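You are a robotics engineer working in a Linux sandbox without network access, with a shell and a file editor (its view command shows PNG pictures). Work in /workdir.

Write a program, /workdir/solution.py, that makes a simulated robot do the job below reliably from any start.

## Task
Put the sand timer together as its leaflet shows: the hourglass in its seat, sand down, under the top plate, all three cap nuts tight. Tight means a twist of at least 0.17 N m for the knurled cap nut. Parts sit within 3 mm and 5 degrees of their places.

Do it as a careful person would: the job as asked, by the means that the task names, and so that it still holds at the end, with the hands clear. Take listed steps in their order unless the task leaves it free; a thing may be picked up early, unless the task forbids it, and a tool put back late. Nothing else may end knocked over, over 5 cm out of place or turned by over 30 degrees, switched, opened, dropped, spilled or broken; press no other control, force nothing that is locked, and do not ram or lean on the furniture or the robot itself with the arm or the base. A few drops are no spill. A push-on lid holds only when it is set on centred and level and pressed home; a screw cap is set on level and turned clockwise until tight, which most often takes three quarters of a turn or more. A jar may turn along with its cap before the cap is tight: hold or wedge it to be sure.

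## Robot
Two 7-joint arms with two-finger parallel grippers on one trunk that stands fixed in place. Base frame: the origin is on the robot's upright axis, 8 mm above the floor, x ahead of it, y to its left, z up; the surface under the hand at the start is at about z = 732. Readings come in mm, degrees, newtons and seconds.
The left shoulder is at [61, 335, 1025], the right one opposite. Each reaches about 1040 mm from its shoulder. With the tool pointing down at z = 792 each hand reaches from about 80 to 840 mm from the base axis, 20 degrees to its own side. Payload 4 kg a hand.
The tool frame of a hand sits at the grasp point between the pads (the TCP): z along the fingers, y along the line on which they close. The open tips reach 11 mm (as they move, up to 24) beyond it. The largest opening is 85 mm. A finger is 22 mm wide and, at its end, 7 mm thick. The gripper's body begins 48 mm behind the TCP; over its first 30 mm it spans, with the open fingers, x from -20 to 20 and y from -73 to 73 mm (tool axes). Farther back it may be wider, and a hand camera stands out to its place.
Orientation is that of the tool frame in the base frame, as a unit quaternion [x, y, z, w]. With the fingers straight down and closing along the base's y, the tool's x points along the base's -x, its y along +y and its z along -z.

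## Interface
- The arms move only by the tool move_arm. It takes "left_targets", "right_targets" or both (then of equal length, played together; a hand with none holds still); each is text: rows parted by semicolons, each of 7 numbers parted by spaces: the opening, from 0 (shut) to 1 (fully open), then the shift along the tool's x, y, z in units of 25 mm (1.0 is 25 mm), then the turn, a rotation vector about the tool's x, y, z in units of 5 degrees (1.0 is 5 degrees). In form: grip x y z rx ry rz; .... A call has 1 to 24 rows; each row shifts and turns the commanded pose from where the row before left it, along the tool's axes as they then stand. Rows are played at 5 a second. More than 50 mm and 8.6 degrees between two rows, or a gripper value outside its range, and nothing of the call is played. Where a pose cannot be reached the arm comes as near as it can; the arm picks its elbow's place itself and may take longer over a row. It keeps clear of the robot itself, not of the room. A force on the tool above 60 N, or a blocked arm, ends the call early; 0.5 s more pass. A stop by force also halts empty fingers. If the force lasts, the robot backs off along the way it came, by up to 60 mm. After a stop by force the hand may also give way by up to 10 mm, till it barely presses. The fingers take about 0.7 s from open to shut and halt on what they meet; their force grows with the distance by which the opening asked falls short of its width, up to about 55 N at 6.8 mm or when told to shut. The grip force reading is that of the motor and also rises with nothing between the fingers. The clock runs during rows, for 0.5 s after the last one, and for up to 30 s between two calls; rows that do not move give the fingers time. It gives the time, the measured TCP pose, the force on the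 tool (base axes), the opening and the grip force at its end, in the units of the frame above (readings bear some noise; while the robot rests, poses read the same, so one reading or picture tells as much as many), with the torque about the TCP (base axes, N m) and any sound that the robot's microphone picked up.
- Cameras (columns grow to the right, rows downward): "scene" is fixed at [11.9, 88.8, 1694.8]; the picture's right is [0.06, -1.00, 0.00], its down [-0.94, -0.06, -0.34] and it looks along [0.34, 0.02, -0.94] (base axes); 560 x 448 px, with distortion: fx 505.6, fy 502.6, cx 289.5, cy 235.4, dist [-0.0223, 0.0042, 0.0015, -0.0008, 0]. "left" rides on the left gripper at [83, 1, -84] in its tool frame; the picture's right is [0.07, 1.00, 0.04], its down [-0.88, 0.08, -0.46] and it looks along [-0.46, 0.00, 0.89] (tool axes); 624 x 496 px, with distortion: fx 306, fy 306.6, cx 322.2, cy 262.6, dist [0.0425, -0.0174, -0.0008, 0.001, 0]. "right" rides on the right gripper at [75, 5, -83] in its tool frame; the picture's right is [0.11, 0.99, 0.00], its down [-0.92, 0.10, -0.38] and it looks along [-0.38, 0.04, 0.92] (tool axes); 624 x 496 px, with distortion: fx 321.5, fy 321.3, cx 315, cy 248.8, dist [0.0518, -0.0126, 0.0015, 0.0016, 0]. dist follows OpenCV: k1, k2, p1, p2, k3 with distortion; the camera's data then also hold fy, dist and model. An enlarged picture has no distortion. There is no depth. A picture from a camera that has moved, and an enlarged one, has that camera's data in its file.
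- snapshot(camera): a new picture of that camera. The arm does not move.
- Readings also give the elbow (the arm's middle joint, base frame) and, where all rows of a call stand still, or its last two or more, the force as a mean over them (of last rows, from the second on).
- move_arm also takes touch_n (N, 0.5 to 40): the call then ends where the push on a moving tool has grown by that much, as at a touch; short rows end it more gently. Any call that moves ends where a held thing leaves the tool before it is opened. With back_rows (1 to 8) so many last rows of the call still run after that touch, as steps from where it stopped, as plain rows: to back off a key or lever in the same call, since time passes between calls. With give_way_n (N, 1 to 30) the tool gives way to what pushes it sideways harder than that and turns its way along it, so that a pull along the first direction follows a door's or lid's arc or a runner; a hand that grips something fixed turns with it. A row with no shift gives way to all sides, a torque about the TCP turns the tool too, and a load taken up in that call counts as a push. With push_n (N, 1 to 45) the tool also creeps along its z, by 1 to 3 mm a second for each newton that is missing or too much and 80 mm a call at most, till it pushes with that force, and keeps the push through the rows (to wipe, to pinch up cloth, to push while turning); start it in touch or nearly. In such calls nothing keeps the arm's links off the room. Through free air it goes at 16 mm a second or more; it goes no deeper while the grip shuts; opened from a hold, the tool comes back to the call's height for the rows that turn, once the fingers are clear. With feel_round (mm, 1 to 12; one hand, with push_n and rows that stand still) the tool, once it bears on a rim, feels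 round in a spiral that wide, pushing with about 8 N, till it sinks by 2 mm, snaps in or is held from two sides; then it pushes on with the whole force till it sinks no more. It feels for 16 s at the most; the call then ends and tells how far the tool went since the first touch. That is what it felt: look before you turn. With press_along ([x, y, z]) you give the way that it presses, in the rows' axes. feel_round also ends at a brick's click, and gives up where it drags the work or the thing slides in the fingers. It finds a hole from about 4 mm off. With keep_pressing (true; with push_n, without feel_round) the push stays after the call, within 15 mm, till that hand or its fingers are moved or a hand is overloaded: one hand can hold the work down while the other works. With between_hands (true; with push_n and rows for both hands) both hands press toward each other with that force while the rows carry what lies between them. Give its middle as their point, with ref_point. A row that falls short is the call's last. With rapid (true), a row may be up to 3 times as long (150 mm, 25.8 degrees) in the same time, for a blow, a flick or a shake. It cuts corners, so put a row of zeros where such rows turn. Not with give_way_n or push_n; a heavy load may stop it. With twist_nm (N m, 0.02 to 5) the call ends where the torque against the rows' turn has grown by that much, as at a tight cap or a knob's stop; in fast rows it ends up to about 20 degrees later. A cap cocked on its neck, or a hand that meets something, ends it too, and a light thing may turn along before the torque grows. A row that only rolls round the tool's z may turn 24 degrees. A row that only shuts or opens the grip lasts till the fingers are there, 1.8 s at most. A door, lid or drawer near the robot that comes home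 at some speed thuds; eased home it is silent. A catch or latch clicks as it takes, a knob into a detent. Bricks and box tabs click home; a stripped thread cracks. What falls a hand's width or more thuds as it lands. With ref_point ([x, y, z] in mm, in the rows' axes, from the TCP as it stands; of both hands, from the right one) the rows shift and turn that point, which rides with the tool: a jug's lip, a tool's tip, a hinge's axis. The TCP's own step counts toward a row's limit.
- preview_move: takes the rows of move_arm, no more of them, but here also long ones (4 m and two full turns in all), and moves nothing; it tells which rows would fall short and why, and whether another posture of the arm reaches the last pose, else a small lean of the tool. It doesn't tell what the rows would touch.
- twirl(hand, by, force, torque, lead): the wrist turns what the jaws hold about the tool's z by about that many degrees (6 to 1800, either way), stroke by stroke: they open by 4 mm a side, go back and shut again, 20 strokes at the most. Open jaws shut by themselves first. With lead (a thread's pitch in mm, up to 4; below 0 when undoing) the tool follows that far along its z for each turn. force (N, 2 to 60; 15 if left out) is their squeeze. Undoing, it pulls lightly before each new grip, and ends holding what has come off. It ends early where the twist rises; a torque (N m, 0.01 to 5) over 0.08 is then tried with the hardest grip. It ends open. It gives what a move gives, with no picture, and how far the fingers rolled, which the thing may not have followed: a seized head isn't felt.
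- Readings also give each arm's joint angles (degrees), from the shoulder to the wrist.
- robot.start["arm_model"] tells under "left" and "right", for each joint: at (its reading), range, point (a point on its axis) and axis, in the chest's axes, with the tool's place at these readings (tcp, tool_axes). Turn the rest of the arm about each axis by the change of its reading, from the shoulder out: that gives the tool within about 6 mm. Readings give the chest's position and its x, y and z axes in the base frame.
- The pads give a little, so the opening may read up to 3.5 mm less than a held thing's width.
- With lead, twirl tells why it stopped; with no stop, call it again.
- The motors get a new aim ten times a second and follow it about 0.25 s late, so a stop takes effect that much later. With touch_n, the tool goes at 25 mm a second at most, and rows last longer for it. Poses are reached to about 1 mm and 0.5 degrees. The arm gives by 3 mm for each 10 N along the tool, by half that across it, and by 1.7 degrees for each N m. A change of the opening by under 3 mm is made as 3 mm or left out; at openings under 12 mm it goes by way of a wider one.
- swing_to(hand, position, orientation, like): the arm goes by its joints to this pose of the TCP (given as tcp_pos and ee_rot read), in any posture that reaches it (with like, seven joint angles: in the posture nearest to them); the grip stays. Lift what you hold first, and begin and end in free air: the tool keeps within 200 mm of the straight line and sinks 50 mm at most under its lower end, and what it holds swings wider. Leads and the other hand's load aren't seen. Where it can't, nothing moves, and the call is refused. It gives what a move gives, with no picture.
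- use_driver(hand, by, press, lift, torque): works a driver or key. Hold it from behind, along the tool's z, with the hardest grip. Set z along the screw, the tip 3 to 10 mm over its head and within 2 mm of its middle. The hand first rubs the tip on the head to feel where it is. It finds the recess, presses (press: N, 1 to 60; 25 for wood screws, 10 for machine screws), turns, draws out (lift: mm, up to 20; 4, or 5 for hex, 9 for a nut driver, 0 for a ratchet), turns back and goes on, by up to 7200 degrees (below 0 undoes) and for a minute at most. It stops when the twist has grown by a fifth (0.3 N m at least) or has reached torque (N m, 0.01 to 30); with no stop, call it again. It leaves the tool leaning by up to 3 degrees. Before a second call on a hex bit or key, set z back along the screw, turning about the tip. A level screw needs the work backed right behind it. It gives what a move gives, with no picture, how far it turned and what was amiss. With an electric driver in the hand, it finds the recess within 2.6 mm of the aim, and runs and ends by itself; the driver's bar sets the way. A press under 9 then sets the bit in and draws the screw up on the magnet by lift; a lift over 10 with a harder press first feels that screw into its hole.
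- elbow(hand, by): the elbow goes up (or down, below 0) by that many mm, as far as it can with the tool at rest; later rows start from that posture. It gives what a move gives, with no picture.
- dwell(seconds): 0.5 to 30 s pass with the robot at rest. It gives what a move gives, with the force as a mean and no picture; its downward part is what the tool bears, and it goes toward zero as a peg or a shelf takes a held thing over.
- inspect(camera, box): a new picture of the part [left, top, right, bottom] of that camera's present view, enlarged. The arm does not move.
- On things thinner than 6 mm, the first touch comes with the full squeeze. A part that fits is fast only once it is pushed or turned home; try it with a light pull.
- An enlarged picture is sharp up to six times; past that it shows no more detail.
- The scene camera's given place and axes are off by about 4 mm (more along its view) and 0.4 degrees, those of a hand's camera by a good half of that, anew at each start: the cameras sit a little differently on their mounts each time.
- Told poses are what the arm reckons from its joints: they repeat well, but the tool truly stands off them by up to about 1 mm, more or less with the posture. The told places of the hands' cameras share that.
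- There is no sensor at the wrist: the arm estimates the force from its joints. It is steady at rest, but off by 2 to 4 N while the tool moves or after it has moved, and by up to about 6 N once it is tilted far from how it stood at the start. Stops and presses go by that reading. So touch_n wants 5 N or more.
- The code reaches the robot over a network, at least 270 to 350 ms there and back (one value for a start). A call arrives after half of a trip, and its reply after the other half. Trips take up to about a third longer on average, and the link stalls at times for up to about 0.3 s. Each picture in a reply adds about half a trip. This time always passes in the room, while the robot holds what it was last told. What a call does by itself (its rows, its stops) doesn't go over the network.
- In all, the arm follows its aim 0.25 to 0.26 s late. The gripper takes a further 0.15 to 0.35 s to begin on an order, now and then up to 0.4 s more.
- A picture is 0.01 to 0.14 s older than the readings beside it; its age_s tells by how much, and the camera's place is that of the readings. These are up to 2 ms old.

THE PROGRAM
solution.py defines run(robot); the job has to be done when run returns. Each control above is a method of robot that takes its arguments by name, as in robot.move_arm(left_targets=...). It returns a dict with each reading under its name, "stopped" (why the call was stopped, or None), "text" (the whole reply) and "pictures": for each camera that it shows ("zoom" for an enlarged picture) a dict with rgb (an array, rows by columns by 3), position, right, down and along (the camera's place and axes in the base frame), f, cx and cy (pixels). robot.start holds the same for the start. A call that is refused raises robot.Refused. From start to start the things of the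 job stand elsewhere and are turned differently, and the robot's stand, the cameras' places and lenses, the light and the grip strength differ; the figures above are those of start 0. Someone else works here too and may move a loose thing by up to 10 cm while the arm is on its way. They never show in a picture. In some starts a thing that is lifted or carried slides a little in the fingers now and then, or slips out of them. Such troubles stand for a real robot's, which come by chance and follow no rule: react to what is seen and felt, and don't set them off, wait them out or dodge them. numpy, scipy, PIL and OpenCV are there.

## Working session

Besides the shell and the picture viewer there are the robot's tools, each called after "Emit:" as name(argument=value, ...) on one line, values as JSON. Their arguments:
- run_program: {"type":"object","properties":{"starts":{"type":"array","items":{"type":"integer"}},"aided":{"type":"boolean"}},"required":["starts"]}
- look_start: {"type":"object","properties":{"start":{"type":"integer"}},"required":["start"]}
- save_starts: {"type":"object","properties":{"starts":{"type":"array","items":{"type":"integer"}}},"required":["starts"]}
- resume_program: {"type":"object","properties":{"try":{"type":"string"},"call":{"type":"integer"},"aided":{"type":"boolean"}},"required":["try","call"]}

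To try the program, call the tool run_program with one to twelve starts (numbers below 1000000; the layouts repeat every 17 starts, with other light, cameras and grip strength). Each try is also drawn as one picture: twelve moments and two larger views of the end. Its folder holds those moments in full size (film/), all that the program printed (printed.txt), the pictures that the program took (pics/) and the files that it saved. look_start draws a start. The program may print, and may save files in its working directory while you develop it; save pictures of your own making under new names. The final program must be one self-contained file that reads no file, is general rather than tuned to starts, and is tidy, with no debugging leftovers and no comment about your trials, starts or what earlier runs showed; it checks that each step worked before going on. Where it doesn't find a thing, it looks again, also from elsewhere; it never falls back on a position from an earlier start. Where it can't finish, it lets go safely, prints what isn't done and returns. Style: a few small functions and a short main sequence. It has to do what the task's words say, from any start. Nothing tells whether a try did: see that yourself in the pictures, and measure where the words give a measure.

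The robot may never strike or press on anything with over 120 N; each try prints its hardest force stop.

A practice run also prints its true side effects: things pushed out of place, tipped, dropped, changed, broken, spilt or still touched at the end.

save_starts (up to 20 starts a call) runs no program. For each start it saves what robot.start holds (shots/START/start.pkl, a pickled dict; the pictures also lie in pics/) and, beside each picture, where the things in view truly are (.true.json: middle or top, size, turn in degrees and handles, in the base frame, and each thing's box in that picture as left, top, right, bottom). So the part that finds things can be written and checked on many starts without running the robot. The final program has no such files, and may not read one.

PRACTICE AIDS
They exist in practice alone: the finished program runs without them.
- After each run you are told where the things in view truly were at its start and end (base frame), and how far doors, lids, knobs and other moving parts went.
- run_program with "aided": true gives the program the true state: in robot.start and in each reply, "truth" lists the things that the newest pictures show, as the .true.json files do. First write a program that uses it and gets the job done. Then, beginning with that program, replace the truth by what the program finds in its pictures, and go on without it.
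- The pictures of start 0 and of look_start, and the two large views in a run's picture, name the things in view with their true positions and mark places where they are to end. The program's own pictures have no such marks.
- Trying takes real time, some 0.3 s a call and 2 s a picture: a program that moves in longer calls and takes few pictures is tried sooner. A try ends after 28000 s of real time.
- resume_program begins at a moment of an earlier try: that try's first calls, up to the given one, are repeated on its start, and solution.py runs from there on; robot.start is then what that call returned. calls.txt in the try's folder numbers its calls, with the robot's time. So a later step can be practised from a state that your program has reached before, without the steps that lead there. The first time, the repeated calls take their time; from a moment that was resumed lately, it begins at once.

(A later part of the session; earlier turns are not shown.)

View /workdir/dev/a.png

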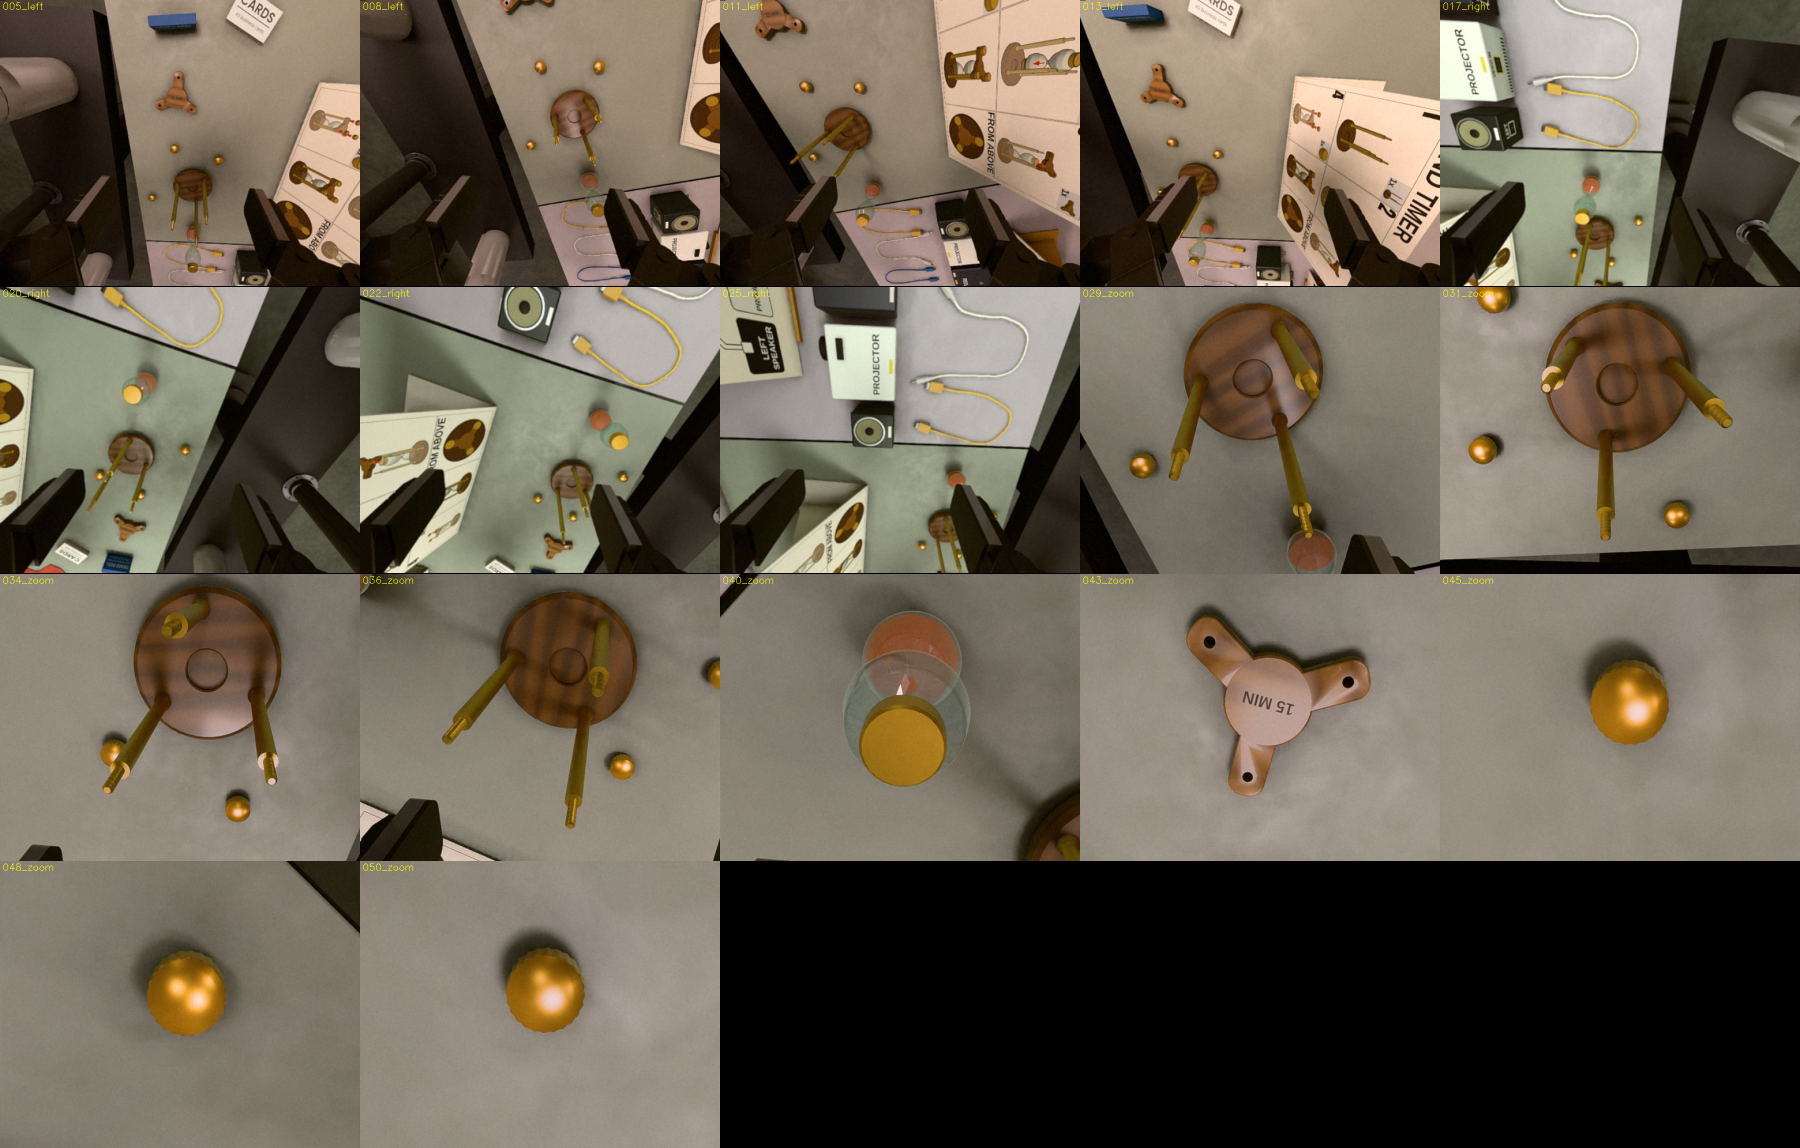

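Emit:
run_program(starts=[18,19,21,22,24,25,26,28,30,31,32,33], aided=true)

```text
start 18: the program ran to its end; ended at 70 s after 38 calls; force stops 0; side effects: none; picture: runs/014_start18/film.png
truly, at the start (base frame, mm): sand timer frame middle [485.0, -51.0, 808.0], turned -90.0 degrees; hourglass middle [628.0, -76.0, 794.0], turned 174.0 degrees; three-armed top plate middle [393.0, 46.0, 737.0], turned 122.0 degrees; knurled cap nut middle [618.0, 87.0, 739.0], turned 113.0 degrees; knurled cap nut middle [356.0, -38.0, 739.0], turned -122.0 degrees; knurled cap nut middle [397.0, -203.0, 739.0], turned 157.0 degrees; business card box middle [485.0, 342.0, 739.0], turned 37.0 degrees; yellow video plug middle [614.0, -435.0, 737.0], turned -76.0 degrees; demo reel box middle [338.0, 330.0, 740.0], turned 43.0 degrees; yellow video lead middle [491.0, -481.0, 734.0]; yellow video plug middle [596.0, -471.0, 737.0], turned -72.0 degrees; white sound plug middle [585.0, -507.0, 737.0], turned -51.0 degrees; red mailer right inner wall middle [451.0, 448.0, 733.0], turned to 0.0 degrees (shut 90.0, open 0.0); red mailer right wall top middle [441.0, 481.0, 733.0], turned to 0.0 degrees (shut 90.0, open 0.0); leaflet middle [821.0, -30.0, 864.0], turned -78.0 degrees; white sound plug middle [626.0, -558.0, 737.0], turned -46.0 degrees
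truly, at the end (base frame, mm): sand timer frame middle [485.0, -51.0, 808.0], turned -90.0 degrees; hourglass middle [628.0, -76.0, 794.0], turned 174.0 degrees; three-armed top plate middle [393.0, 46.0, 737.0], turned 122.0 degrees; knurled cap nut middle [618.0, 87.0, 739.0], turned 113.0 degrees; knurled cap nut middle [356.0, -38.0, 739.0], turned -122.0 degrees; knurled cap nut middle [397.0, -203.0, 739.0], turned 157.0 degrees; red mailer right front ear middle [342.0, 496.0, 733.0], turned to -0.0 degrees (shut 90.0, open 0.0); red mailer right outer wall middle [430.0, 515.0, 733.0], turned to -0.0 degrees (shut 90.0, open 0.0); red mailer right wall top middle [441.0, 481.0, 733.0], turned to 0.0 degrees (shut 90.0, open 0.0); red mailer right inner wall middle [451.0, 448.0, 733.0], turned to 0.0 degrees (shut 90.0, open 0.0); red mailer front wall middle [303.0, 614.0, 733.0], turned to 0.0 degrees (shut 90.0, open 0.0); red mailer middle [390.0, 641.0, 733.0], turned -72.0 degrees; red mailer right back ear middle [513.0, 551.0, 733.0], turned to 0.0 degrees (shut 90.0, open 0.0); yellow video lead middle [491.0, -481.0, 734.0]; demo reel box middle [338.0, 330.0, 740.0], turned 43.0 degrees; yellow video plug middle [614.0, -435.0, 737.0], turned -76.0 degrees
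truly, parts that move: red mailer right inner wall turns from 90 (shut) to 0 (open) degrees: 0 at the start, 0 to 0 on the way, 0 at the end; red mailer right wall top turns from 90 (shut) to 0 (open) degrees: 0 at the start, 0 to 0 on the way, 0 at the end; red mailer right front ear turns from 90 (shut) to 0 (open) degrees: -0 at the start, -0 to -0 on the way, -0 at the end; red mailer right outer wall turns from 90 (shut) to 0 (open) degrees: -0 at the start, -0 to -0 on the way, -0 at the end; red mailer right back ear turns from 90 (shut) to 0 (open) degrees: 0 at the start, 0 to 0 on the way, 0 at the end; red mailer front wall turns from 90 (shut) to 0 (open) degrees: 0 at the start, 0 to 0 on the way, 0 at the end; red mailer back wall turns from 90 (shut) to 0 (open) degrees: -0 at the start, -0 to -0 on the way, -0 at the end

start 19: the program ran to its end; ended at 72 s after 40 calls; force stops 0; side effects: none; picture: runs/014_start19/film.png
truly, at the start (base frame, mm): sand timer frame middle [527.0, -165.0, 807.0], turned 115.0 degrees; hourglass middle [607.0, -18.0, 793.0], turned -67.0 degrees; three-armed top plate middle [514.0, 129.0, 736.0], turned -84.0 degrees; knurled cap nut middle [357.0, -28.0, 738.0], turned 38.0 degrees; knurled cap nut middle [429.0, -11.0, 738.0], turned 24.0 degrees; knurled cap nut middle [417.0, -89.0, 738.0], turned -139.0 degrees; demo reel box middle [405.0, 274.0, 738.0], turned -51.0 degrees; business card box middle [610.0, 321.0, 738.0], turned -59.0 degrees; yellow video plug middle [470.0, -392.0, 736.0], turned -107.0 degrees; yellow video plug middle [441.0, -424.0, 736.0], turned -82.0 degrees; leaflet middle [778.0, -117.0, 863.0], turned -101.0 degrees; yellow video lead middle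 [341.0, -396.0, 733.0]; white sound plug middle [440.0, -497.0, 735.0], turned -101.0 degrees; red mailer right lid wing middle [535.0, 443.0, 732.0], turned to 0.0 degrees (shut 90.0, open 0.0)
truly, at the end (base frame, mm): sand timer frame middle [527.0, -165.0, 807.0], turned 115.0 degrees; hourglass middle [607.0, -18.0, 793.0], turned -67.0 degrees; three-armed top plate middle [514.0, 129.0, 736.0], turned -84.0 degrees; knurled cap nut middle [357.0, -28.0, 738.0], turned 38.0 degrees; knurled cap nut middle [429.0, -11.0, 738.0], turned 24.0 degrees; knurled cap nut middle [417.0, -89.0, 738.0], turned -139.0 degrees; red mailer right wall top middle [371.0, 538.0, 732.0], turned to 0.0 degrees (shut 90.0, open 0.0); red mailer right inner wall middle [345.0, 514.0, 732.0], turned to 0.0 degrees (shut 90.0, open 0.0); red mailer right outer wall middle [397.0, 562.0, 732.0], turned to -0.0 degrees (shut 90.0, open 0.0); red mailer right back ear middle [465.0, 503.0, 732.0], turned to 0.0 degrees (shut 90.0, open 0.0); red mailer right front ear middle [342.0, 634.0, 732.0], turned to -0.0 degrees (shut 90.0, open 0.0); red mailer right lid wing middle [535.0, 443.0, 732.0], turned to 0.0 degrees (shut 90.0, open 0.0); red mailer middle [494.0, 653.0, 732.0], turned -137.0 degrees; leaflet middle [778.0, -117.0, 863.0], turned -101.0 degrees; yellow video plug middle [470.0, -392.0, 736.0], turned -107.0 degrees; red mailer back wall middle [556.0, 586.0, 732.0], turned to -0.0 degrees (shut 90.0, open 0.0)
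truly, parts that move: red mailer right lid wing turns from 90 (shut) to 0 (open) degrees: 0 at the start, 0 to 0 on the way, 0 at the end; red mailer right back ear turns from 90 (shut) to 0 (open) degrees: 0 at the start, 0 to 0 on the way, 0 at the end; red mailer right inner wall turns from 90 (shut) to 0 (open) degrees: 0 at the start, 0 to 0 on the way, 0 at the end; red mailer tuck flap turns from 90 (shut) to 0 (open) degrees: -0 at the start, -0 to -0 on the way, -0 at the end; red mailer right wall top turns from 90 (shut) to 0 (open) degrees: 0 at the start, 0 to 0 on the way, 0 at the end; red mailer right outer wall turns from 90 (shut) to 0 (open) degrees: -0 at the start, -0 to -0 on the way, -0 at the end; red mailer right front ear turns from 90 (shut) to 0 (open) degrees: -0 at the start, -0 to -0 on the way, -0 at the end; red mailer back wall turns from 90 (shut) to 0 (open) degrees: -0 at the start, -0 to -0 on the way, -0 at the end

start 21: the program ran to its end; ended at 75 s after 40 calls; force stops 0; side effects: none; picture: runs/014_start21/film.png
truly, at the start (base frame, mm): sand timer frame middle [476.0, -211.0, 824.0], turned 153.0 degrees; hourglass middle [369.0, -284.0, 809.0], turned -80.0 degrees; three-armed top plate middle [521.0, 99.0, 745.0], turned -140.0 degrees; knurled cap nut middle [444.0, -87.0, 747.0], turned 44.0 degrees; knurled cap nut middle [559.0, -56.0, 747.0], turned -23.0 degrees; knurled cap nut middle [493.0, -33.0, 747.0], turned -49.0 degrees; yellow video plug middle [537.0, -407.0, 744.0], turned -84.0 degrees; yellow video lead middle [423.0, -455.0, 741.0]; demo reel box middle [379.0, 251.0, 746.0], turned -38.0 degrees; yellow video plug middle [545.0, -478.0, 744.0], turned -84.0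 degrees; business card box middle [510.0, 289.0, 746.0], turned 54.0 degrees; white sound plug middle [530.0, -539.0, 743.0], turned -32.0 degrees; leaflet middle [740.0, -61.0, 871.0], turned -84.0 degrees
truly, at the end (base frame, mm): sand timer frame middle [476.0, -211.0, 824.0], turned 153.0 degrees; hourglass middle [369.0, -284.0, 809.0], turned -80.0 degrees; three-armed top plate middle [521.0, 99.0, 745.0], turned -140.0 degrees; knurled cap nut middle [444.0, -87.0, 747.0], turned 44.0 degrees; knurled cap nut middle [559.0, -56.0, 747.0], turned -23.0 degrees; knurled cap nut middle [493.0, -33.0, 747.0], turned -49.0 degrees; leaflet middle [740.0, -61.0, 871.0], turned -84.0 degrees; red mailer right outer wall middle [350.0, 485.0, 740.0], turned to -0.0 degrees (shut 90.0, open 0.0); red mailer right back ear middle [435.0, 517.0, 740.0], turned to 0.0 degrees (shut 90.0, open 0.0); red mailer right wall top middle [359.0, 451.0, 740.0], turned to 0.0 degrees (shut 90.0, open 0.0); red mailer right inner wall middle [368.0, 417.0, 740.0], turned to 0.0 degrees (shut 90.0, open 0.0); red mailer middle [317.0, 614.0, 740.0], turned -75.0 degrees; red mailer back wall middle [405.0, 637.0, 740.0], turned to -0.0 degrees (shut 90.0, open 0.0); red mailer right front ear middle [261.0, 471.0, 740.0], turned to -0.0 degrees (shut 90.0, open 0.0); red mailer right lid wing middle [520.0, 550.0, 740.0], turned to 0.0 degrees (shut 90.0, open 0.0); red mailer front wall middle [229.0, 591.0, 740.0], turned to 0.0 degrees (shut 90.0, open 0.0)
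truly, parts that move: red mailer right inner wall turns from 90 (shut) to 0 (open) degrees: 0 at the start, 0 to 0 on the way, 0 at the end; red mailer right wall top turns from 90 (shut) to 0 (open) degrees: 0 at the start, 0 to 0 on the way, 0 at the end; red mailer right outer wall turns from 90 (shut) to 0 (open) degrees: -0 at the start, -0 to -0 on the way, -0 at the end; red mailer right front ear turns from 90 (shut) to 0 (open) degrees: -0 at the start, -0 to -0 on the way, -0 at the end; red mailer right back ear turns from 90 (shut) to 0 (open) degrees: 0 at the start, 0 to 0 on the way, 0 at the end; red mailer back wall turns from 90 (shut) to 0 (open) degrees: -0 at the start, -0 to -0 on the way, -0 at the end; red mailer front wall turns from 90 (shut) to 0 (open) degrees: 0 at the start, 0 to 0 on the way, 0 at the end; red mailer lid turns from 90 (shut) to 0 (open) degrees: -0 at the start, -0 to -0 on the way, -0 at the end

start 22: the program ran to its end; ended at 72 s after 39 calls; force stops 0; side effects: none; picture: runs/014_start22/film.png
truly, at the start (base frame, mm): sand timer frame middle [442.0, -185.0, 826.0], turned 82.0 degrees; hourglass middle [541.0, -360.0, 812.0], turned 41.0 degrees; three-armed top plate middle [449.0, -30.0, 754.0], turned -29.0 degrees; knurled cap nut middle [291.0, -196.0, 756.0], turned -106.0 degrees; knurled cap nut middle [334.0, -176.0, 756.0], turned 86.0 degrees; knurled cap nut middle [415.0, -323.0, 756.0], turned 12.0 degrees; yellow video plug middle [410.0, -497.0, 754.0], turned -143.0 degrees; yellow video lead middle [338.0, -502.0, 751.0]; yellow video plug middle [468.0, -596.0, 754.0], turned -115.0 degrees; business card box middle [458.0, 142.0, 778.0], turned -52.0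 degrees; leaflet middle [690.0, -178.0, 881.0], turned -94.0 degrees; white sound plug middle [415.0, -690.0, 753.0], turned -111.0 degrees; white sound plug middle [394.0, -723.0, 753.0], turned -102.0 degrees; white sound lead middle [288.0, -678.0, 751.0]; demo reel box middle [399.0, 245.0, 756.0], turned 55.0 degrees
truly, at the end (base frame, mm): sand timer frame middle [442.0, -185.0, 826.0], turned 82.0 degrees; hourglass middle [541.0, -360.0, 812.0], turned 41.0 degrees; three-armed top plate middle [449.0, -30.0, 754.0], turned -29.0 degrees; knurled cap nut middle [291.0, -196.0, 756.0], turned -106.0 degrees; knurled cap nut middle [334.0, -176.0, 756.0], turned 86.0 degrees; knurled cap nut middle [415.0, -323.0, 756.0], turned 12.0 degrees; yellow video plug middle [410.0, -497.0, 754.0], turned -143.0 degrees; yellow video lead middle [338.0, -502.0, 751.0]; red mailer front wall middle [349.0, 537.0, 750.0], turned to 0.0 degrees (shut 90.0, open 0.0); red mailer middle [440.0, 534.0, 750.0], turned -92.0 degrees; leaflet middle [690.0, -178.0, 881.0], turned -94.0 degrees; red mailer right front ear middle [346.0, 413.0, 750.0], turned to -0.0 degrees (shut 90.0, open 0.0); red mailer right outer wall middle [436.0, 401.0, 750.0], turned to -0.0 degrees (shut 90.0, open 0.0); red mailer back wall middle [531.0, 532.0, 750.0], turned to -0.0 degrees (shut 90.0, open 0.0); red mailer right wall top middle [435.0, 366.0, 750.0], turned to 0.0 degrees (shut 90.0, open 0.0); yellow video plug middle [468.0, -596.0, 754.0], turned -115.0 degrees
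truly, parts that move: red mailer right inner wall turns from 90 (shut) to 0 (open) degrees: 0 at the start, 0 to 0 on the way, 0 at the end; red mailer right wall top turns from 90 (shut) to 0 (open) degrees: 0 at the start, 0 to 0 on the way, 0 at the end; red mailer right outer wall turns from 90 (shut) to 0 (open) degrees: -0 at the start, -0 to -0 on the way, -0 at the end; red mailer right front ear turns from 90 (shut) to 0 (open) degrees: -0 at the start, -0 to -0 on the way, -0 at the end; red mailer right lid wing turns from 90 (shut) to 0 (open) degrees: 0 at the start, 0 to 0 on the way, 0 at the end; red mailer right back ear turns from 90 (shut) to 0 (open) degrees: 0 at the start, 0 to 0 on the way, 0 at the end; red mailer front wall turns from 90 (shut) to 0 (open) degrees: 0 at the start, 0 to 0 on the way, 0 at the end; red mailer back wall turns from 90 (shut) to 0 (open) degrees: -0 at the start, -0 to -0 on the way, -0 at the end

start 24: the program ran to its end; ended at 77 s after 40 calls; force stops 0; side effects: none; picture: runs/014_start24/film.png
truly, at the start (base frame, mm): sand timer frame middle [515.0, -144.0, 829.0], turned 101.0 degrees; hourglass middle [315.0, -240.0, 813.0], turned 178.0 degrees; three-armed top plate middle [399.0, 62.0, 749.0], turned -156.0 degrees; knurled cap nut middle [330.0, -183.0, 751.0], turned -176.0 degrees; knurled cap nut middle [360.0, 168.0, 751.0], turned 45.0 degrees; knurled cap nut middle [428.0, -238.0, 751.0], turned 23.0 degrees; business card box middle [544.0, 290.0, 750.0], turned 58.0 degrees; demo reel box middle [392.0, 283.0, 750.0], turned -36.0 degrees; yellow video plug middle [497.0, -363.0, 748.0], turned -63.0 degrees; red mailer right lid wing middle [475.0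, 453.0, 743.0], turned to 0.0 degrees (shut 90.0, open 0.0); leaflet middle [761.0, 33.0, 875.0], turned -99.0 degrees; yellow video lead middle [383.0, -448.0, 745.0]; yellow video plug middle [499.0, -497.0, 748.0], turned -78.0 degrees; red mailer right back ear middle [393.0, 494.0, 743.0], turned to 0.0 degrees (shut 90.0, open 0.0); red mailer tuck flap middle [608.0, 502.0, 743.0], turned to -0.0 degrees (shut 90.0, open 0.0)
truly, at the end (base frame, mm): sand timer frame middle [515.0, -144.0, 829.0], turned 101.0 degrees; hourglass middle [315.0, -240.0, 813.0], turned 178.0 degrees; three-armed top plate middle [399.0, 62.0, 749.0], turned -156.0 degrees; knurled cap nut middle [330.0, -183.0, 751.0], turned -176.0 degrees; knurled cap nut middle [360.0, 168.0, 751.0], turned 45.0 degrees; knurled cap nut middle [428.0, -238.0, 751.0], turned 23.0 degrees; yellow video plug middle [497.0, -363.0, 748.0], turned -63.0 degrees; yellow video lead middle [383.0, -448.0, 745.0]; red mailer right back ear middle [393.0, 494.0, 743.0], turned to 0.0 degrees (shut 90.0, open 0.0); red mailer right outer wall middle [313.0, 535.0, 743.0], turned to -0.0 degrees (shut 90.0, open 0.0); red mailer right wall top middle [293.0, 505.0, 743.0], turned to 0.0 degrees (shut 90.0, open 0.0); red mailer back wall middle [461.0, 597.0, 743.0], turned to -0.0 degrees (shut 90.0, open 0.0); red mailer right inner wall middle [275.0, 476.0, 743.0], turned to 0.0 degrees (shut 90.0, open 0.0); red mailer right lid wing middle [475.0, 453.0, 743.0], turned to 0.0 degrees (shut 90.0, open 0.0); yellow video plug middle [499.0, -497.0, 748.0], turned -78.0 degrees; red mailer lid middle [536.0, 549.0, 743.0], turned to -0.0 degrees (shut 90.0, open 0.0)
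truly, parts that move: red mailer right lid wing turns from 90 (shut) to 0 (open) degrees: 0 at the start, 0 to 0 on the way, 0 at the end; red mailer right back ear turns from 90 (shut) to 0 (open) degrees: 0 at the start, 0 to 0 on the way, 0 at the end; red mailer tuck flap turns from 90 (shut) to 0 (open) degrees: -0 at the start, -0 to -0 on the way, -0 at the end; red mailer right inner wall turns from 90 (shut) to 0 (open) degrees: 0 at the start, 0 to 0 on the way, 0 at the end; red mailer right outer wall turns from 90 (shut) to 0 (open) degrees: -0 at the start, -0 to -0 on the way, -0 at the end; red mailer right wall top turns from 90 (shut) to 0 (open) degrees: 0 at the start, 0 to 0 on the way, 0 at the end; red mailer back wall turns from 90 (shut) to 0 (open) degrees: -0 at the start, -0 to -0 on the way, -0 at the end; red mailer lid turns from 90 (shut) to 0 (open) degrees: -0 at the start, -0 to -0 on the way, -0 at the end

start 25: the program ran to its end; ended at 72 s after 40 calls; force stops 0; side effects: none; picture: runs/014_start25/film.png
truly, at the start (base frame, mm): sand timer frame middle [471.0, -160.0, 827.0], turned -7.0 degrees; hourglass middle [319.0, 13.0, 812.0], turned 9.0 degrees; three-armed top plate middle [410.0, 197.0, 752.0], turned 117.0 degrees; knurled cap nut middle [489.0, 32.0, 754.0], turned 64.0 degrees; knurled cap nut middle [389.0, -11.0, 754.0], turned 121.0 degrees; knurled cap nut middle [432.0, 22.0, 754.0], turned -85.0 degrees; leaflet middle [704.0, 18.0, 878.0], turned -88.0 degrees; business card box middle [493.0, 397.0, 753.0], turned 35.0 degrees; yellow video lead middle [404.0, -258.0, 748.0]; yellow video plug middle [451.0, -348.0, 751.0], turned -134.0 degrees; yellow video plug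 middle [517.0, -330.0, 751.0], turned -107.0 degrees; demo reel box middle [338.0, 420.0, 753.0], turned 17.0 degrees; red mailer right front ear middle [452.0, 513.0, 747.0], turned to -0.0 degrees (shut 90.0, open 0.0)
truly, at the end (base frame, mm): sand timer frame middle [471.0, -160.0, 827.0], turned -7.0 degrees; hourglass middle [319.0, 13.0, 812.0], turned 9.0 degrees; three-armed top plate middle [410.0, 197.0, 752.0], turned 117.0 degrees; knurled cap nut middle [489.0, 32.0, 754.0], turned 64.0 degrees; knurled cap nut middle [389.0, -11.0, 754.0], turned 121.0 degrees; knurled cap nut middle [432.0, 22.0, 754.0], turned -85.0 degrees; leaflet middle [704.0, 18.0, 878.0], turned -88.0 degrees; red mailer front wall middle [348.0, 580.0, 747.0], turned to 0.0 degrees (shut 90.0, open 0.0); red mailer right front ear middle [452.0, 513.0, 747.0], turned to -0.0 degrees (shut 90.0, open 0.0); demo reel box middle [338.0, 420.0, 753.0], turned 17.0 degrees; red mailer middle [398.0, 656.0, 747.0], turned -33.0 degrees; red mailer right outer wall middle [509.0, 583.0, 747.0], turned to -0.0 degrees (shut 90.0, open 0.0); business card box middle [493.0, 397.0, 753.0], turned 35.0 degrees; yellow video lead middle [404.0, -258.0, 748.0]; red mailer right wall top middle [539.0, 563.0, 747.0], turned to 0.0 degrees (shut 90.0, open 0.0); red mailer right inner wall middle [568.0, 544.0, 747.0], turned to 0.0 degrees (shut 90.0, open 0.0)
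truly, parts that move: red mailer right front ear turns from 90 (shut) to 0 (open) degrees: -0 at the start, -0 to -0 on the way, -0 at the end; red mailer front wall turns from 90 (shut) to 0 (open) degrees: 0 at the start, 0 to 0 on the way, 0 at the end; red mailer right inner wall turns from 90 (shut) to 0 (open) degrees: 0 at the start, 0 to 0 on the way, 0 at the end; red mailer right wall top turns from 90 (shut) to 0 (open) degrees: 0 at the start, 0 to 0 on the way, 0 at the end; red mailer right outer wall turns from 90 (shut) to 0 (open) degrees: -0 at the start, -0 to -0 on the way, -0 at the end; red mailer left front ear turns from 90 (shut) to 0 (open) degrees: -0 at the start, -0 to -0 on the way, -0 at the end

start 26: the program ran to its end; ended at 73 s after 40 calls; force stops 0; side effects: none; picture: runs/014_start26/film.png
truly, at the start (base frame, mm): sand timer frame middle [530.0, -42.0, 826.0], turned 66.0 degrees; hourglass middle [392.0, -64.0, 811.0], turned -117.0 degrees; three-armed top plate middle [487.0, 122.0, 750.0], turned -42.0 degrees; knurled cap nut middle [308.0, 70.0, 752.0], turned 132.0 degrees; knurled cap nut middle [330.0, -211.0, 752.0], turned -93.0 degrees; knurled cap nut middle [397.0, -172.0, 752.0], turned 167.0 degrees; demo reel box middle [352.0, 207.0, 751.0], turned 5.0 degrees; business card box middle [466.0, 295.0, 752.0], turned -16.0 degrees; yellow video plug middle [481.0, -410.0, 750.0], turned -107.0 degrees; leaflet middle [728.0, -69.0, 877.0], turned -83.0 degrees; red mailer right front ear middle [405.0, 421.0, 745.0], turned to -0.0 degrees (shut 90.0, open 0.0); red mailer right inner wall middle [524.0, 408.0, 745.0], turned to 0.0 degrees (shut 90.0, open 0.0); red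 mailer right wall top middle [504.0, 436.0, 745.0], turned to 0.0 degrees (shut 90.0, open 0.0); yellow video lead middle [376.0, -466.0, 747.0]
truly, at the end (base frame, mm): sand timer frame middle [530.0, -42.0, 826.0], turned 66.0 degrees; hourglass middle [392.0, -64.0, 811.0], turned -117.0 degrees; three-armed top plate middle [487.0, 122.0, 750.0], turned -42.0 degrees; knurled cap nut middle [308.0, 70.0, 752.0], turned 132.0 degrees; knurled cap nut middle [330.0, -211.0, 752.0], turned -93.0 degrees; knurled cap nut middle [397.0, -172.0, 752.0], turned 167.0 degrees; red mailer front wall middle [332.0, 521.0, 745.0], turned to 0.0 degrees (shut 90.0, open 0.0); red mailer middle [406.0, 573.0, 745.0], turned -54.0 degrees; red mailer right front ear middle [405.0, 421.0, 745.0], turned to -0.0 degrees (shut 90.0, open 0.0); yellow video plug middle [481.0, -410.0, 750.0], turned -107.0 degrees; red mailer right outer wall middle [483.0, 465.0, 745.0], turned to -0.0 degrees (shut 90.0, open 0.0); red mailer right wall top middle [504.0, 436.0, 745.0], turned to 0.0 degrees (shut 90.0, open 0.0); leaflet middle [728.0, -69.0, 877.0], turned -83.0 degrees; red mailer right back ear middle [551.0, 525.0, 745.0], turned to 0.0 degrees (shut 90.0, open 0.0); red mailer right inner wall middle [524.0, 408.0, 745.0], turned to 0.0 degrees (shut 90.0, open 0.0); yellow video lead middle [376.0, -466.0, 747.0]
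truly, parts that move: red mailer right front ear turns from 90 (shut) to 0 (open) degrees: -0 at the start, -0 to -0 on the way, -0 at the end; red mailer right inner wall turns from 90 (shut) to 0 (open) degrees: 0 at the start, 0 to 0 on the way, 0 at the end; red mailer right wall top turns from 90 (shut) to 0 (open) degrees: 0 at the start, 0 to 0 on the way, 0 at the end; red mailer right outer wall turns from 90 (shut) to 0 (open) degrees: -0 at the start, -0 to -0 on the way, -0 at the end; red mailer front wall turns from 90 (shut) to 0 (open) degrees: 0 at the start, 0 to 0 on the way, 0 at the end; red mailer right back ear turns from 90 (shut) to 0 (open) degrees: 0 at the start, 0 to 0 on the way, 0 at the end; red mailer back wall turns from 90 (shut) to 0 (open) degrees: -0 at the start, -0 to -0 on the way, -0 at the end

start 28: the program ran to its end; ended at 74 s after 40 calls; force stops 0; side effects: none; picture: runs/014_start28/film.png
truly, at the start (base frame, mm): sand timer frame middle [351.0, 83.0, 816.0], turned 9.0 degrees; hourglass middle [377.0, 218.0, 801.0], turned -119.0 degrees; three-armed top plate middle [479.0, 71.0, 740.0], turned -147.0 degrees; knurled cap nut middle [245.0, 238.0, 742.0], turned -33.0 degrees; knurled cap nut middle [464.0, -51.0, 742.0], turned -4.0 degrees; knurled cap nut middle [327.0, -20.0, 742.0], turned -103.0 degrees; yellow video plug middle [485.0, -253.0, 739.0], turned -125.0 degrees; yellow video plug middle [455.0, -277.0, 739.0], turned -62.0 degrees; yellow video lead middle [359.0, -248.0, 736.0]; leaflet middle [678.0, 157.0, 866.0], turned -88.0 degrees; business card box middle [457.0, 419.0, 742.0], turned 15.0 degrees; demo reel box middle [288.0, 473.0, 742.0], turned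 65.0 degrees; white sound plug middle [441.0, -429.0, 739.0], turned -118.0 degrees; white sound lead middle [351.0, -456.0, 736.0]
truly, at the end (base frame, mm): sand timer frame middle [351.0, 83.0, 816.0], turned 9.0 degrees; hourglass middle [377.0, 218.0, 801.0], turned -119.0 degrees; three-armed top plate middle [479.0, 71.0, 740.0], turned -147.0 degrees; knurled cap nut middle [245.0, 238.0, 742.0], turned -33.0 degrees; knurled cap nut middle [464.0, -51.0, 742.0], turned -4.0 degrees; knurled cap nut middle [327.0, -20.0, 742.0], turned -103.0 degrees; yellow video lead middle [359.0, -248.0, 736.0]; white sound lead middle [351.0, -456.0, 736.0]; white sound plug middle [441.0, -429.0, 739.0], turned -118.0 degrees; white sound plug middle [492.0, -514.0, 739.0], turned -112.0 degrees; yellow video plug middle [485.0, -253.0, 739.0], turned -125.0 degrees; yellow video plug middle [455.0, -277.0, 739.0], turned -62.0 degrees; leaflet middle [678.0, 157.0, 866.0], turned -88.0 degrees
truly, parts that move: red mailer right inner wall turns from 90 (shut) to 0 (open) degrees: 0 at the start, 0 to 0 on the way, 0 at the end; red mailer right wall top turns from 90 (shut) to 0 (open) degrees: 0 at the start, 0 to 0 on the way, 0 at the end; red mailer right outer wall turns from 90 (shut) to 0 (open) degrees: -0 at the start, -0 to -0 on the way, -0 at the end; red mailer right back ear turns from 90 (shut) to 0 (open) degrees: 0 at the start, 0 to 0 on the way, 0 at the end; red mailer right front ear turns from 90 (shut) to 0 (open) degrees: -0 at the start, -0 to -0 on the way, -0 at the end

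start 30: the program ran to its end; ended at 67 s after 34 calls; force stops 0; side effects: none; picture: runs/014_start30/film.png
truly, at the start (base frame, mm): sand timer frame middle [366.0, -62.0, 824.0], turned -69.0 degrees; hourglass middle [486.0, 228.0, 809.0], turned -142.0 degrees; three-armed top plate middle [553.0, 114.0, 748.0], turned 19.0 degrees; knurled cap nut middle [413.0, 285.0, 750.0], turned -174.0 degrees; knurled cap nut middle [380.0, 225.0, 750.0], turned -123.0 degrees; knurled cap nut middle [373.0, 23.0, 750.0], turned -83.0 degrees; business card box middle [476.0, 462.0, 750.0], turned 19.0 degrees; demo reel box middle [317.0, 434.0, 750.0], turned -33.0 degrees; yellow video plug middle [530.0, -234.0, 748.0], turned -71.0 degrees; red mailer right inner wall middle [387.0, 525.0, 743.0], turned to 0.0 degrees (shut 90.0, open 0.0); yellow video lead middle [428.0, -319.0, 744.0]; red mailer right wall top middle [390.0, 559.0, 743.0], turned to 0.0 degrees (shut 90.0, open 0.0); leaflet middle [736.0, 38.0, 874.0], turned -85.0 degrees; red mailer right outer wall middle [392.0, 595.0, 743.0], turned to -0.0 degrees (shut 90.0, open 0.0); red mailer right back ear middle [482.0, 598.0, 743.0], turned to 0.0 degrees (shut 90.0, open 0.0); yellow video plug middle [558.0, -377.0, 748.0], turned -101.0 degrees
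truly, at the end (base frame, mm): sand timer frame middle [366.0, -62.0, 824.0], turned -69.0 degrees; hourglass middle [486.0, 228.0, 809.0], turned -142.0 degrees; three-armed top plate middle [553.0, 114.0, 748.0], turned 19.0 degrees; knurled cap nut middle [413.0, 285.0, 750.0], turned -174.0 degrees; knurled cap nut middle [380.0, 225.0, 750.0], turned -123.0 degrees; knurled cap nut middle [373.0, 23.0, 750.0], turned -83.0 degrees; red mailer right inner wall middle [387.0, 525.0, 743.0], turned to 0.0 degrees (shut 90.0, open 0.0); demo reel box middle [317.0, 434.0, 750.0], turned -33.0 degrees; business card box middle [476.0, 462.0, 750.0], turned 19.0 degrees; yellow video plug middle [530.0, -234.0, 748.0], turned -71.0 degrees; leaflet middle [736.0, 38.0, 874.0], turned -85.0 degrees; red mailer right lid wing middle [574.0, 603.0, 743.0], turned to 0.0 degrees (shut 90.0, open 0.0); yellow video lead middle [428.0, -319.0, 744.0]
truly, parts that move: red mailer right inner wall turns from 90 (shut) to 0 (open) degrees: 0 at the start, 0 to 0 on the way, 0 at the end; red mailer right wall top turns from 90 (shut) to 0 (open) degrees: 0 at the start, 0 to 0 on the way, 0 at the end; red mailer right outer wall turns from 90 (shut) to 0 (open) degrees: -0 at the start, -0 to -0 on the way, -0 at the end; red mailer right back ear turns from 90 (shut) to 0 (open) degrees: 0 at the start, 0 to 0 on the way, 0 at the end; red mailer right lid wing turns from 90 (shut) to 0 (open) degrees: 0 at the start, 0 to 0 on the way, 0 at the end; red mailer right front ear turns from 90 (shut) to 0 (open) degrees: -0 at the start, -0 to -0 on the way, -0 at the end

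start 31: the program ran to its end; ended at 64 s after 35 calls; force stops 0; side effects: none; picture: runs/014_start31/film.png
truly, at the start (base frame, mm): sand timer frame middle [527.0, -25.0, 836.0], turned 5.0 degrees; hourglass middle [394.0, 16.0, 820.0], turned 1.0 degrees; three-armed top plate middle [567.0, 118.0, 755.0], turned 8.0 degrees; knurled cap nut middle [401.0, 134.0, 757.0], turned 155.0 degrees; knurled cap nut middle [406.0, 233.0, 757.0], turned -17.0 degrees; knurled cap nut middle [571.0, -242.0, 757.0], turned -68.0 degrees; business card box middle [529.0, 303.0, 775.0], turned -59.0 degrees; red mailer right lid wing middle [562.0, 451.0, 750.0], turned to 0.0 degrees (shut 90.0, open 0.0); red mailer right back ear middle [477.0, 484.0, 750.0], turned to 0.0 degrees (shut 90.0, open 0.0); demo reel box middle [408.0, 308.0, 756.0], turned 3.0 degrees; red mailer lid middle [615.0, 551.0, 750.0], turned to -0.0 degrees (shut 90.0, open 0.0); red mailer tuck flap middle [691.0, 510.0, 750.0], turned to -0.0 degrees (shut 90.0, open 0.0); leaflet middle [783.0, -39.0, 881.0], turned -86.0 degrees; red mailer back wall middle [536.0, 593.0, 750.0], turned to -0.0 degrees (shut 90.0, open 0.0); red mailer right wall top middle [377.0, 487.0, 750.0], turned to 0.0 degrees (shut 90.0, open 0.0); red mailer right inner wall middle [360.0, 457.0, 750.0], turned to 0.0 degrees (shut 90.0, open 0.0)
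truly, at the end (base frame, mm): sand timer frame middle [527.0, -25.0, 836.0], turned 5.0 degrees; hourglass middle [394.0, 16.0, 820.0], turned 1.0 degrees; three-armed top plate middle [567.0, 118.0, 755.0], turned 8.0 degrees; knurled cap nut middle [401.0, 134.0, 757.0], turned 155.0 degrees; knurled cap nut middle [406.0, 233.0, 757.0], turned -17.0 degrees; knurled cap nut middle [571.0, -242.0, 757.0], turned -68.0 degrees; yellow video plug middle [556.0, -335.0, 754.0], turned -89.0 degrees; yellow video lead middle [408.0, -382.0, 751.0]; leaflet middle [783.0, -39.0, 881.0], turned -86.0 degrees; red mailer right outer wall middle [393.0, 519.0, 750.0], turned to -0.0 degrees (shut 90.0, open 0.0); red mailer right wall top middle [377.0, 487.0, 750.0], turned to 0.0 degrees (shut 90.0, open 0.0); red mailer right inner wall middle [360.0, 457.0, 750.0], turned to 0.0 degrees (shut 90.0, open 0.0); red mailer right back ear middle [477.0, 484.0, 750.0], turned to 0.0 degrees (shut 90.0, open 0.0); white sound plug middle [522.0, -504.0, 753.0], turned -101.0 degrees; red mailer middle [456.0, 636.0, 750.0], turned -118.0 degrees; red mailer back wall middle [536.0, 593.0, 750.0], turned to -0.0 degrees (shut 90.0, open 0.0)
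truly, parts that move: red mailer right lid wing turns from 90 (shut) to 0 (open) degrees: 0 at the start, 0 to 0 on the way, 0 at the end; red mailer right back ear turns from 90 (shut) to 0 (open) degrees: 0 at the start, 0 to 0 on the way, 0 at the end; red mailer lid turns from 90 (shut) to 0 (open) degrees: -0 at the start, -0 to -0 on the way, -0 at the end; red mailer tuck flap turns from 90 (shut) to 0 (open) degrees: -0 at the start, -0 to -0 on the way, -0 at the end; red mailer back wall turns from 90 (shut) to 0 (open) degrees: -0 at the start, -0 to -0 on the way, -0 at the end; red mailer right wall top turns from 90 (shut) to 0 (open) degrees: 0 at the start, 0 to 0 on the way, 0 at the end; red mailer right inner wall turns from 90 (shut) to 0 (open) degrees: 0 at the start, 0 to 0 on the way, 0 at the end; red mailer right outer wall turns from 90 (shut) to 0 (open) degrees: -0 at the start, -0 to -0 on the way, -0 at the end

start 32: the program ran to its end; ended at 67 s after 36 calls; force stops 0; side effects: none; picture: runs/014_start32/film.png
truly, at the start (base frame, mm): sand timer frame middle [631.0, -173.0, 825.0], turned 2.0 degrees; hourglass middle [575.0, 6.0, 810.0], turned -149.0 degrees; three-armed top plate middle [722.0, 5.0, 750.0], turned -7.0 degrees; knurled cap nut middle [448.0, -139.0, 752.0], turned -96.0 degrees; knurled cap nut middle [610.0, 168.0, 752.0], turned 22.0 degrees; knurled cap nut middle [453.0, -219.0, 752.0], turned 108.0 degrees; demo reel box middle [472.0, 240.0, 767.0], turned 6.0 degrees; yellow video lead middle [540.0, -459.0, 746.0]; yellow video plug middle [622.0, -434.0, 749.0], turned -138.0 degrees; red mailer right front ear middle [563.0, 355.0, 745.0], turned to -0.0 degrees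 (shut 90.0, open 0.0); business card box middle [700.0, 256.0, 772.0], turned -48.0 degrees; red mailer front wall middle [465.0, 430.0, 745.0], turned to 0.0 degrees (shut 90.0, open 0.0)
truly, at the end (base frame, mm): sand timer frame middle [631.0, -173.0, 825.0], turned 2.0 degrees; hourglass middle [575.0, 6.0, 810.0], turned -149.0 degrees; three-armed top plate middle [722.0, 5.0, 750.0], turned -7.0 degrees; knurled cap nut middle [448.0, -139.0, 752.0], turned -96.0 degrees; knurled cap nut middle [610.0, 168.0, 752.0], turned 22.0 degrees; knurled cap nut middle [453.0, -219.0, 752.0], turned 108.0 degrees; red mailer left front ear middle [369.0, 508.0, 745.0], turned to -0.0 degrees (shut 90.0, open 0.0); yellow video lead middle [540.0, -459.0, 746.0]; red mailer left inner wall middle [362.0, 627.0, 745.0], turned to 0.0 degrees (shut 90.0, open 0.0); red mailer front wall middle [465.0, 430.0, 745.0], turned to 0.0 degrees (shut 90.0, open 0.0); red mailer middle [521.0, 502.0, 745.0], turned -38.0 degrees; yellow video plug middle [622.0, -434.0, 749.0], turned -138.0 degrees; red mailer back wall middle [578.0, 573.0, 745.0], turned to -0.0 degrees (shut 90.0, open 0.0); red mailer right front ear middle [563.0, 355.0, 745.0], turned to -0.0 degrees (shut 90.0, open 0.0); red mailer right outer wall middle [626.0, 419.0, 745.0], turned to -0.0 degrees (shut 90.0, open 0.0); demo reel box middle [472.0, 240.0, 767.0], turned 6.0 degrees
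truly, parts that move: red mailer right front ear turns from 90 (shut) to 0 (open) degrees: -0 at the start, -0 to -0 on the way, -0 at the end; red mailer front wall turns from 90 (shut) to 0 (open) degrees: 0 at the start, 0 to 0 on the way, 0 at the end; red mailer left front ear turns from 90 (shut) to 0 (open) degrees: -0 at the start, -0 to -0 on the way, -0 at the end; red mailer right outer wall turns from 90 (shut) to 0 (open) degrees: -0 at the start, -0 to -0 on the way, -0 at the end; red mailer left outer wall turns from 90 (shut) to 0 (open) degrees: -0 at the start, -0 to -0 on the way, -0 at the end; red mailer right inner wall turns from 90 (shut) to 0 (open) degrees: 0 at the start, 0 to 0 on the way, 0 at the end; red mailer right wall top turns from 90 (shut) to 0 (open) degrees: 0 at the start, 0 to 0 on the way, 0 at the end; red mailer right back ear turns from 90 (shut) to 0 (open) degrees: 0 at the start, 0 to 0 on the way, 0 at the end

start 33: the program ran to its end; ended at 73 s after 40 calls; force stops 0; side effects: none; picture: runs/014_start33/film.png
truly, at the start (base frame, mm): sand timer frame middle [375.0, -53.0, 809.0], turned -40.0 degrees; hourglass middle [366.0, -187.0, 795.0], turned 32.0 degrees; three-armed top plate middle [423.0, 138.0, 739.0], turned 96.0 degrees; knurled cap nut middle [511.0, 15.0, 741.0], turned -14.0 degrees; knurled cap nut middle [507.0, -57.0, 741.0], turned -20.0 degrees; knurled cap nut middle [559.0, -137.0, 741.0], turned -64.0 degrees; business card box middle [594.0, 312.0, 741.0], turned -38.0 degrees; yellow video plug middle [475.0, -414.0, 738.0], turned -88.0 degrees; demo reel box middle [376.0, 328.0, 741.0], turned 3.0 degrees; leaflet middle [746.0, 32.0, 865.0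], turned -104.0 degrees; red mailer right inner wall middle [527.0, 404.0, 734.0], turned to 0.0 degrees (shut 90.0, open 0.0); yellow video plug middle [407.0, -439.0, 738.0], turned -38.0 degrees; red mailer right wall top middle [513.0, 436.0, 734.0], turned to 0.0 degrees (shut 90.0, open 0.0); red mailer right front ear middle [413.0, 440.0, 734.0], turned to -0.0 degrees (shut 90.0, open 0.0); yellow video lead middle [335.0, -431.0, 735.0]; red mailer right outer wall middle [499.0, 468.0, 734.0], turned to -0.0 degrees (shut 90.0, open 0.0)
truly, at the end (base frame, mm): sand timer frame middle [375.0, -53.0, 809.0], turned -40.0 degrees; hourglass middle [366.0, -187.0, 795.0], turned 32.0 degrees; three-armed top plate middle [423.0, 138.0, 739.0], turned 96.0 degrees; knurled cap nut middle [511.0, 15.0, 741.0], turned -14.0 degrees; knurled cap nut middle [507.0, -57.0, 741.0], turned -20.0 degrees; knurled cap nut middle [559.0, -137.0, 741.0], turned -64.0 degrees; leaflet middle [746.0, 32.0, 865.0], turned -104.0 degrees; red mailer front wall middle [362.0, 553.0, 734.0], turned to 0.0 degrees (shut 90.0, open 0.0); red mailer right front ear middle [413.0, 440.0, 734.0], turned to -0.0 degrees (shut 90.0, open 0.0); red mailer right outer wall middle [499.0, 468.0, 734.0], turned to -0.0 degrees (shut 90.0, open 0.0); yellow video plug middle [475.0, -414.0, 738.0], turned -88.0 degrees; red mailer right wall top middle [513.0, 436.0, 734.0], turned to 0.0 degrees (shut 90.0, open 0.0); demo reel box middle [376.0, 328.0, 741.0], turned 3.0 degrees; red mailer right inner wall middle [527.0, 404.0, 734.0], turned to 0.0 degrees (shut 90.0, open 0.0); yellow video plug middle [407.0, -439.0, 738.0], turned -38.0 degrees; yellow video lead middle [335.0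, -431.0, 735.0]
truly, parts that move: red mailer right inner wall turns from 90 (shut) to 0 (open) degrees: 0 at the start, 0 to 0 on the way, 0 at the end; red mailer right wall top turns from 90 (shut) to 0 (open) degrees: 0 at the start, 0 to 0 on the way, 0 at the end; red mailer right front ear turns from 90 (shut) to 0 (open) degrees: -0 at the start, -0 to -0 on the way, -0 at the end; red mailer right outer wall turns from 90 (shut) to 0 (open) degrees: -0 at the start, -0 to -0 on the way, -0 at the end; red mailer front wall turns from 90 (shut) to 0 (open) degrees: 0 at the start, 0 to 0 on the way, 0 at the end; red mailer right back ear turns from 90 (shut) to 0 (open) degrees: 0 at the start, 0 to 0 on the way, 0 at the end; red mailer left front ear turns from 90 (shut) to 0 (open) degrees: -0 at the start, -0 to -0 on the way, -0 at the end; red mailer back wall turns from 90 (shut) to 0 (open) degrees: -0 at the start, -0 to -0 on the way, -0 at the end
```

```bash
cd /workdir/runs; for d in $(ls | tail -12); do echo $d $(tail -1 $d/log.txt | cut -c1-10); done | tr '\n' ';'
```

```text
014_start18 real 46.44;014_start19 real 48.88;014_start21 real 53.75;014_start22 real 47.38;014_start24 real 53.60;014_start25 real 50.64;014_start26 real 49.90;014_start28 real 51.23;014_start30 real 46.30;014_start31 real 43.33;014_start32 real 45.88;014_start33 real 50.73;
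```

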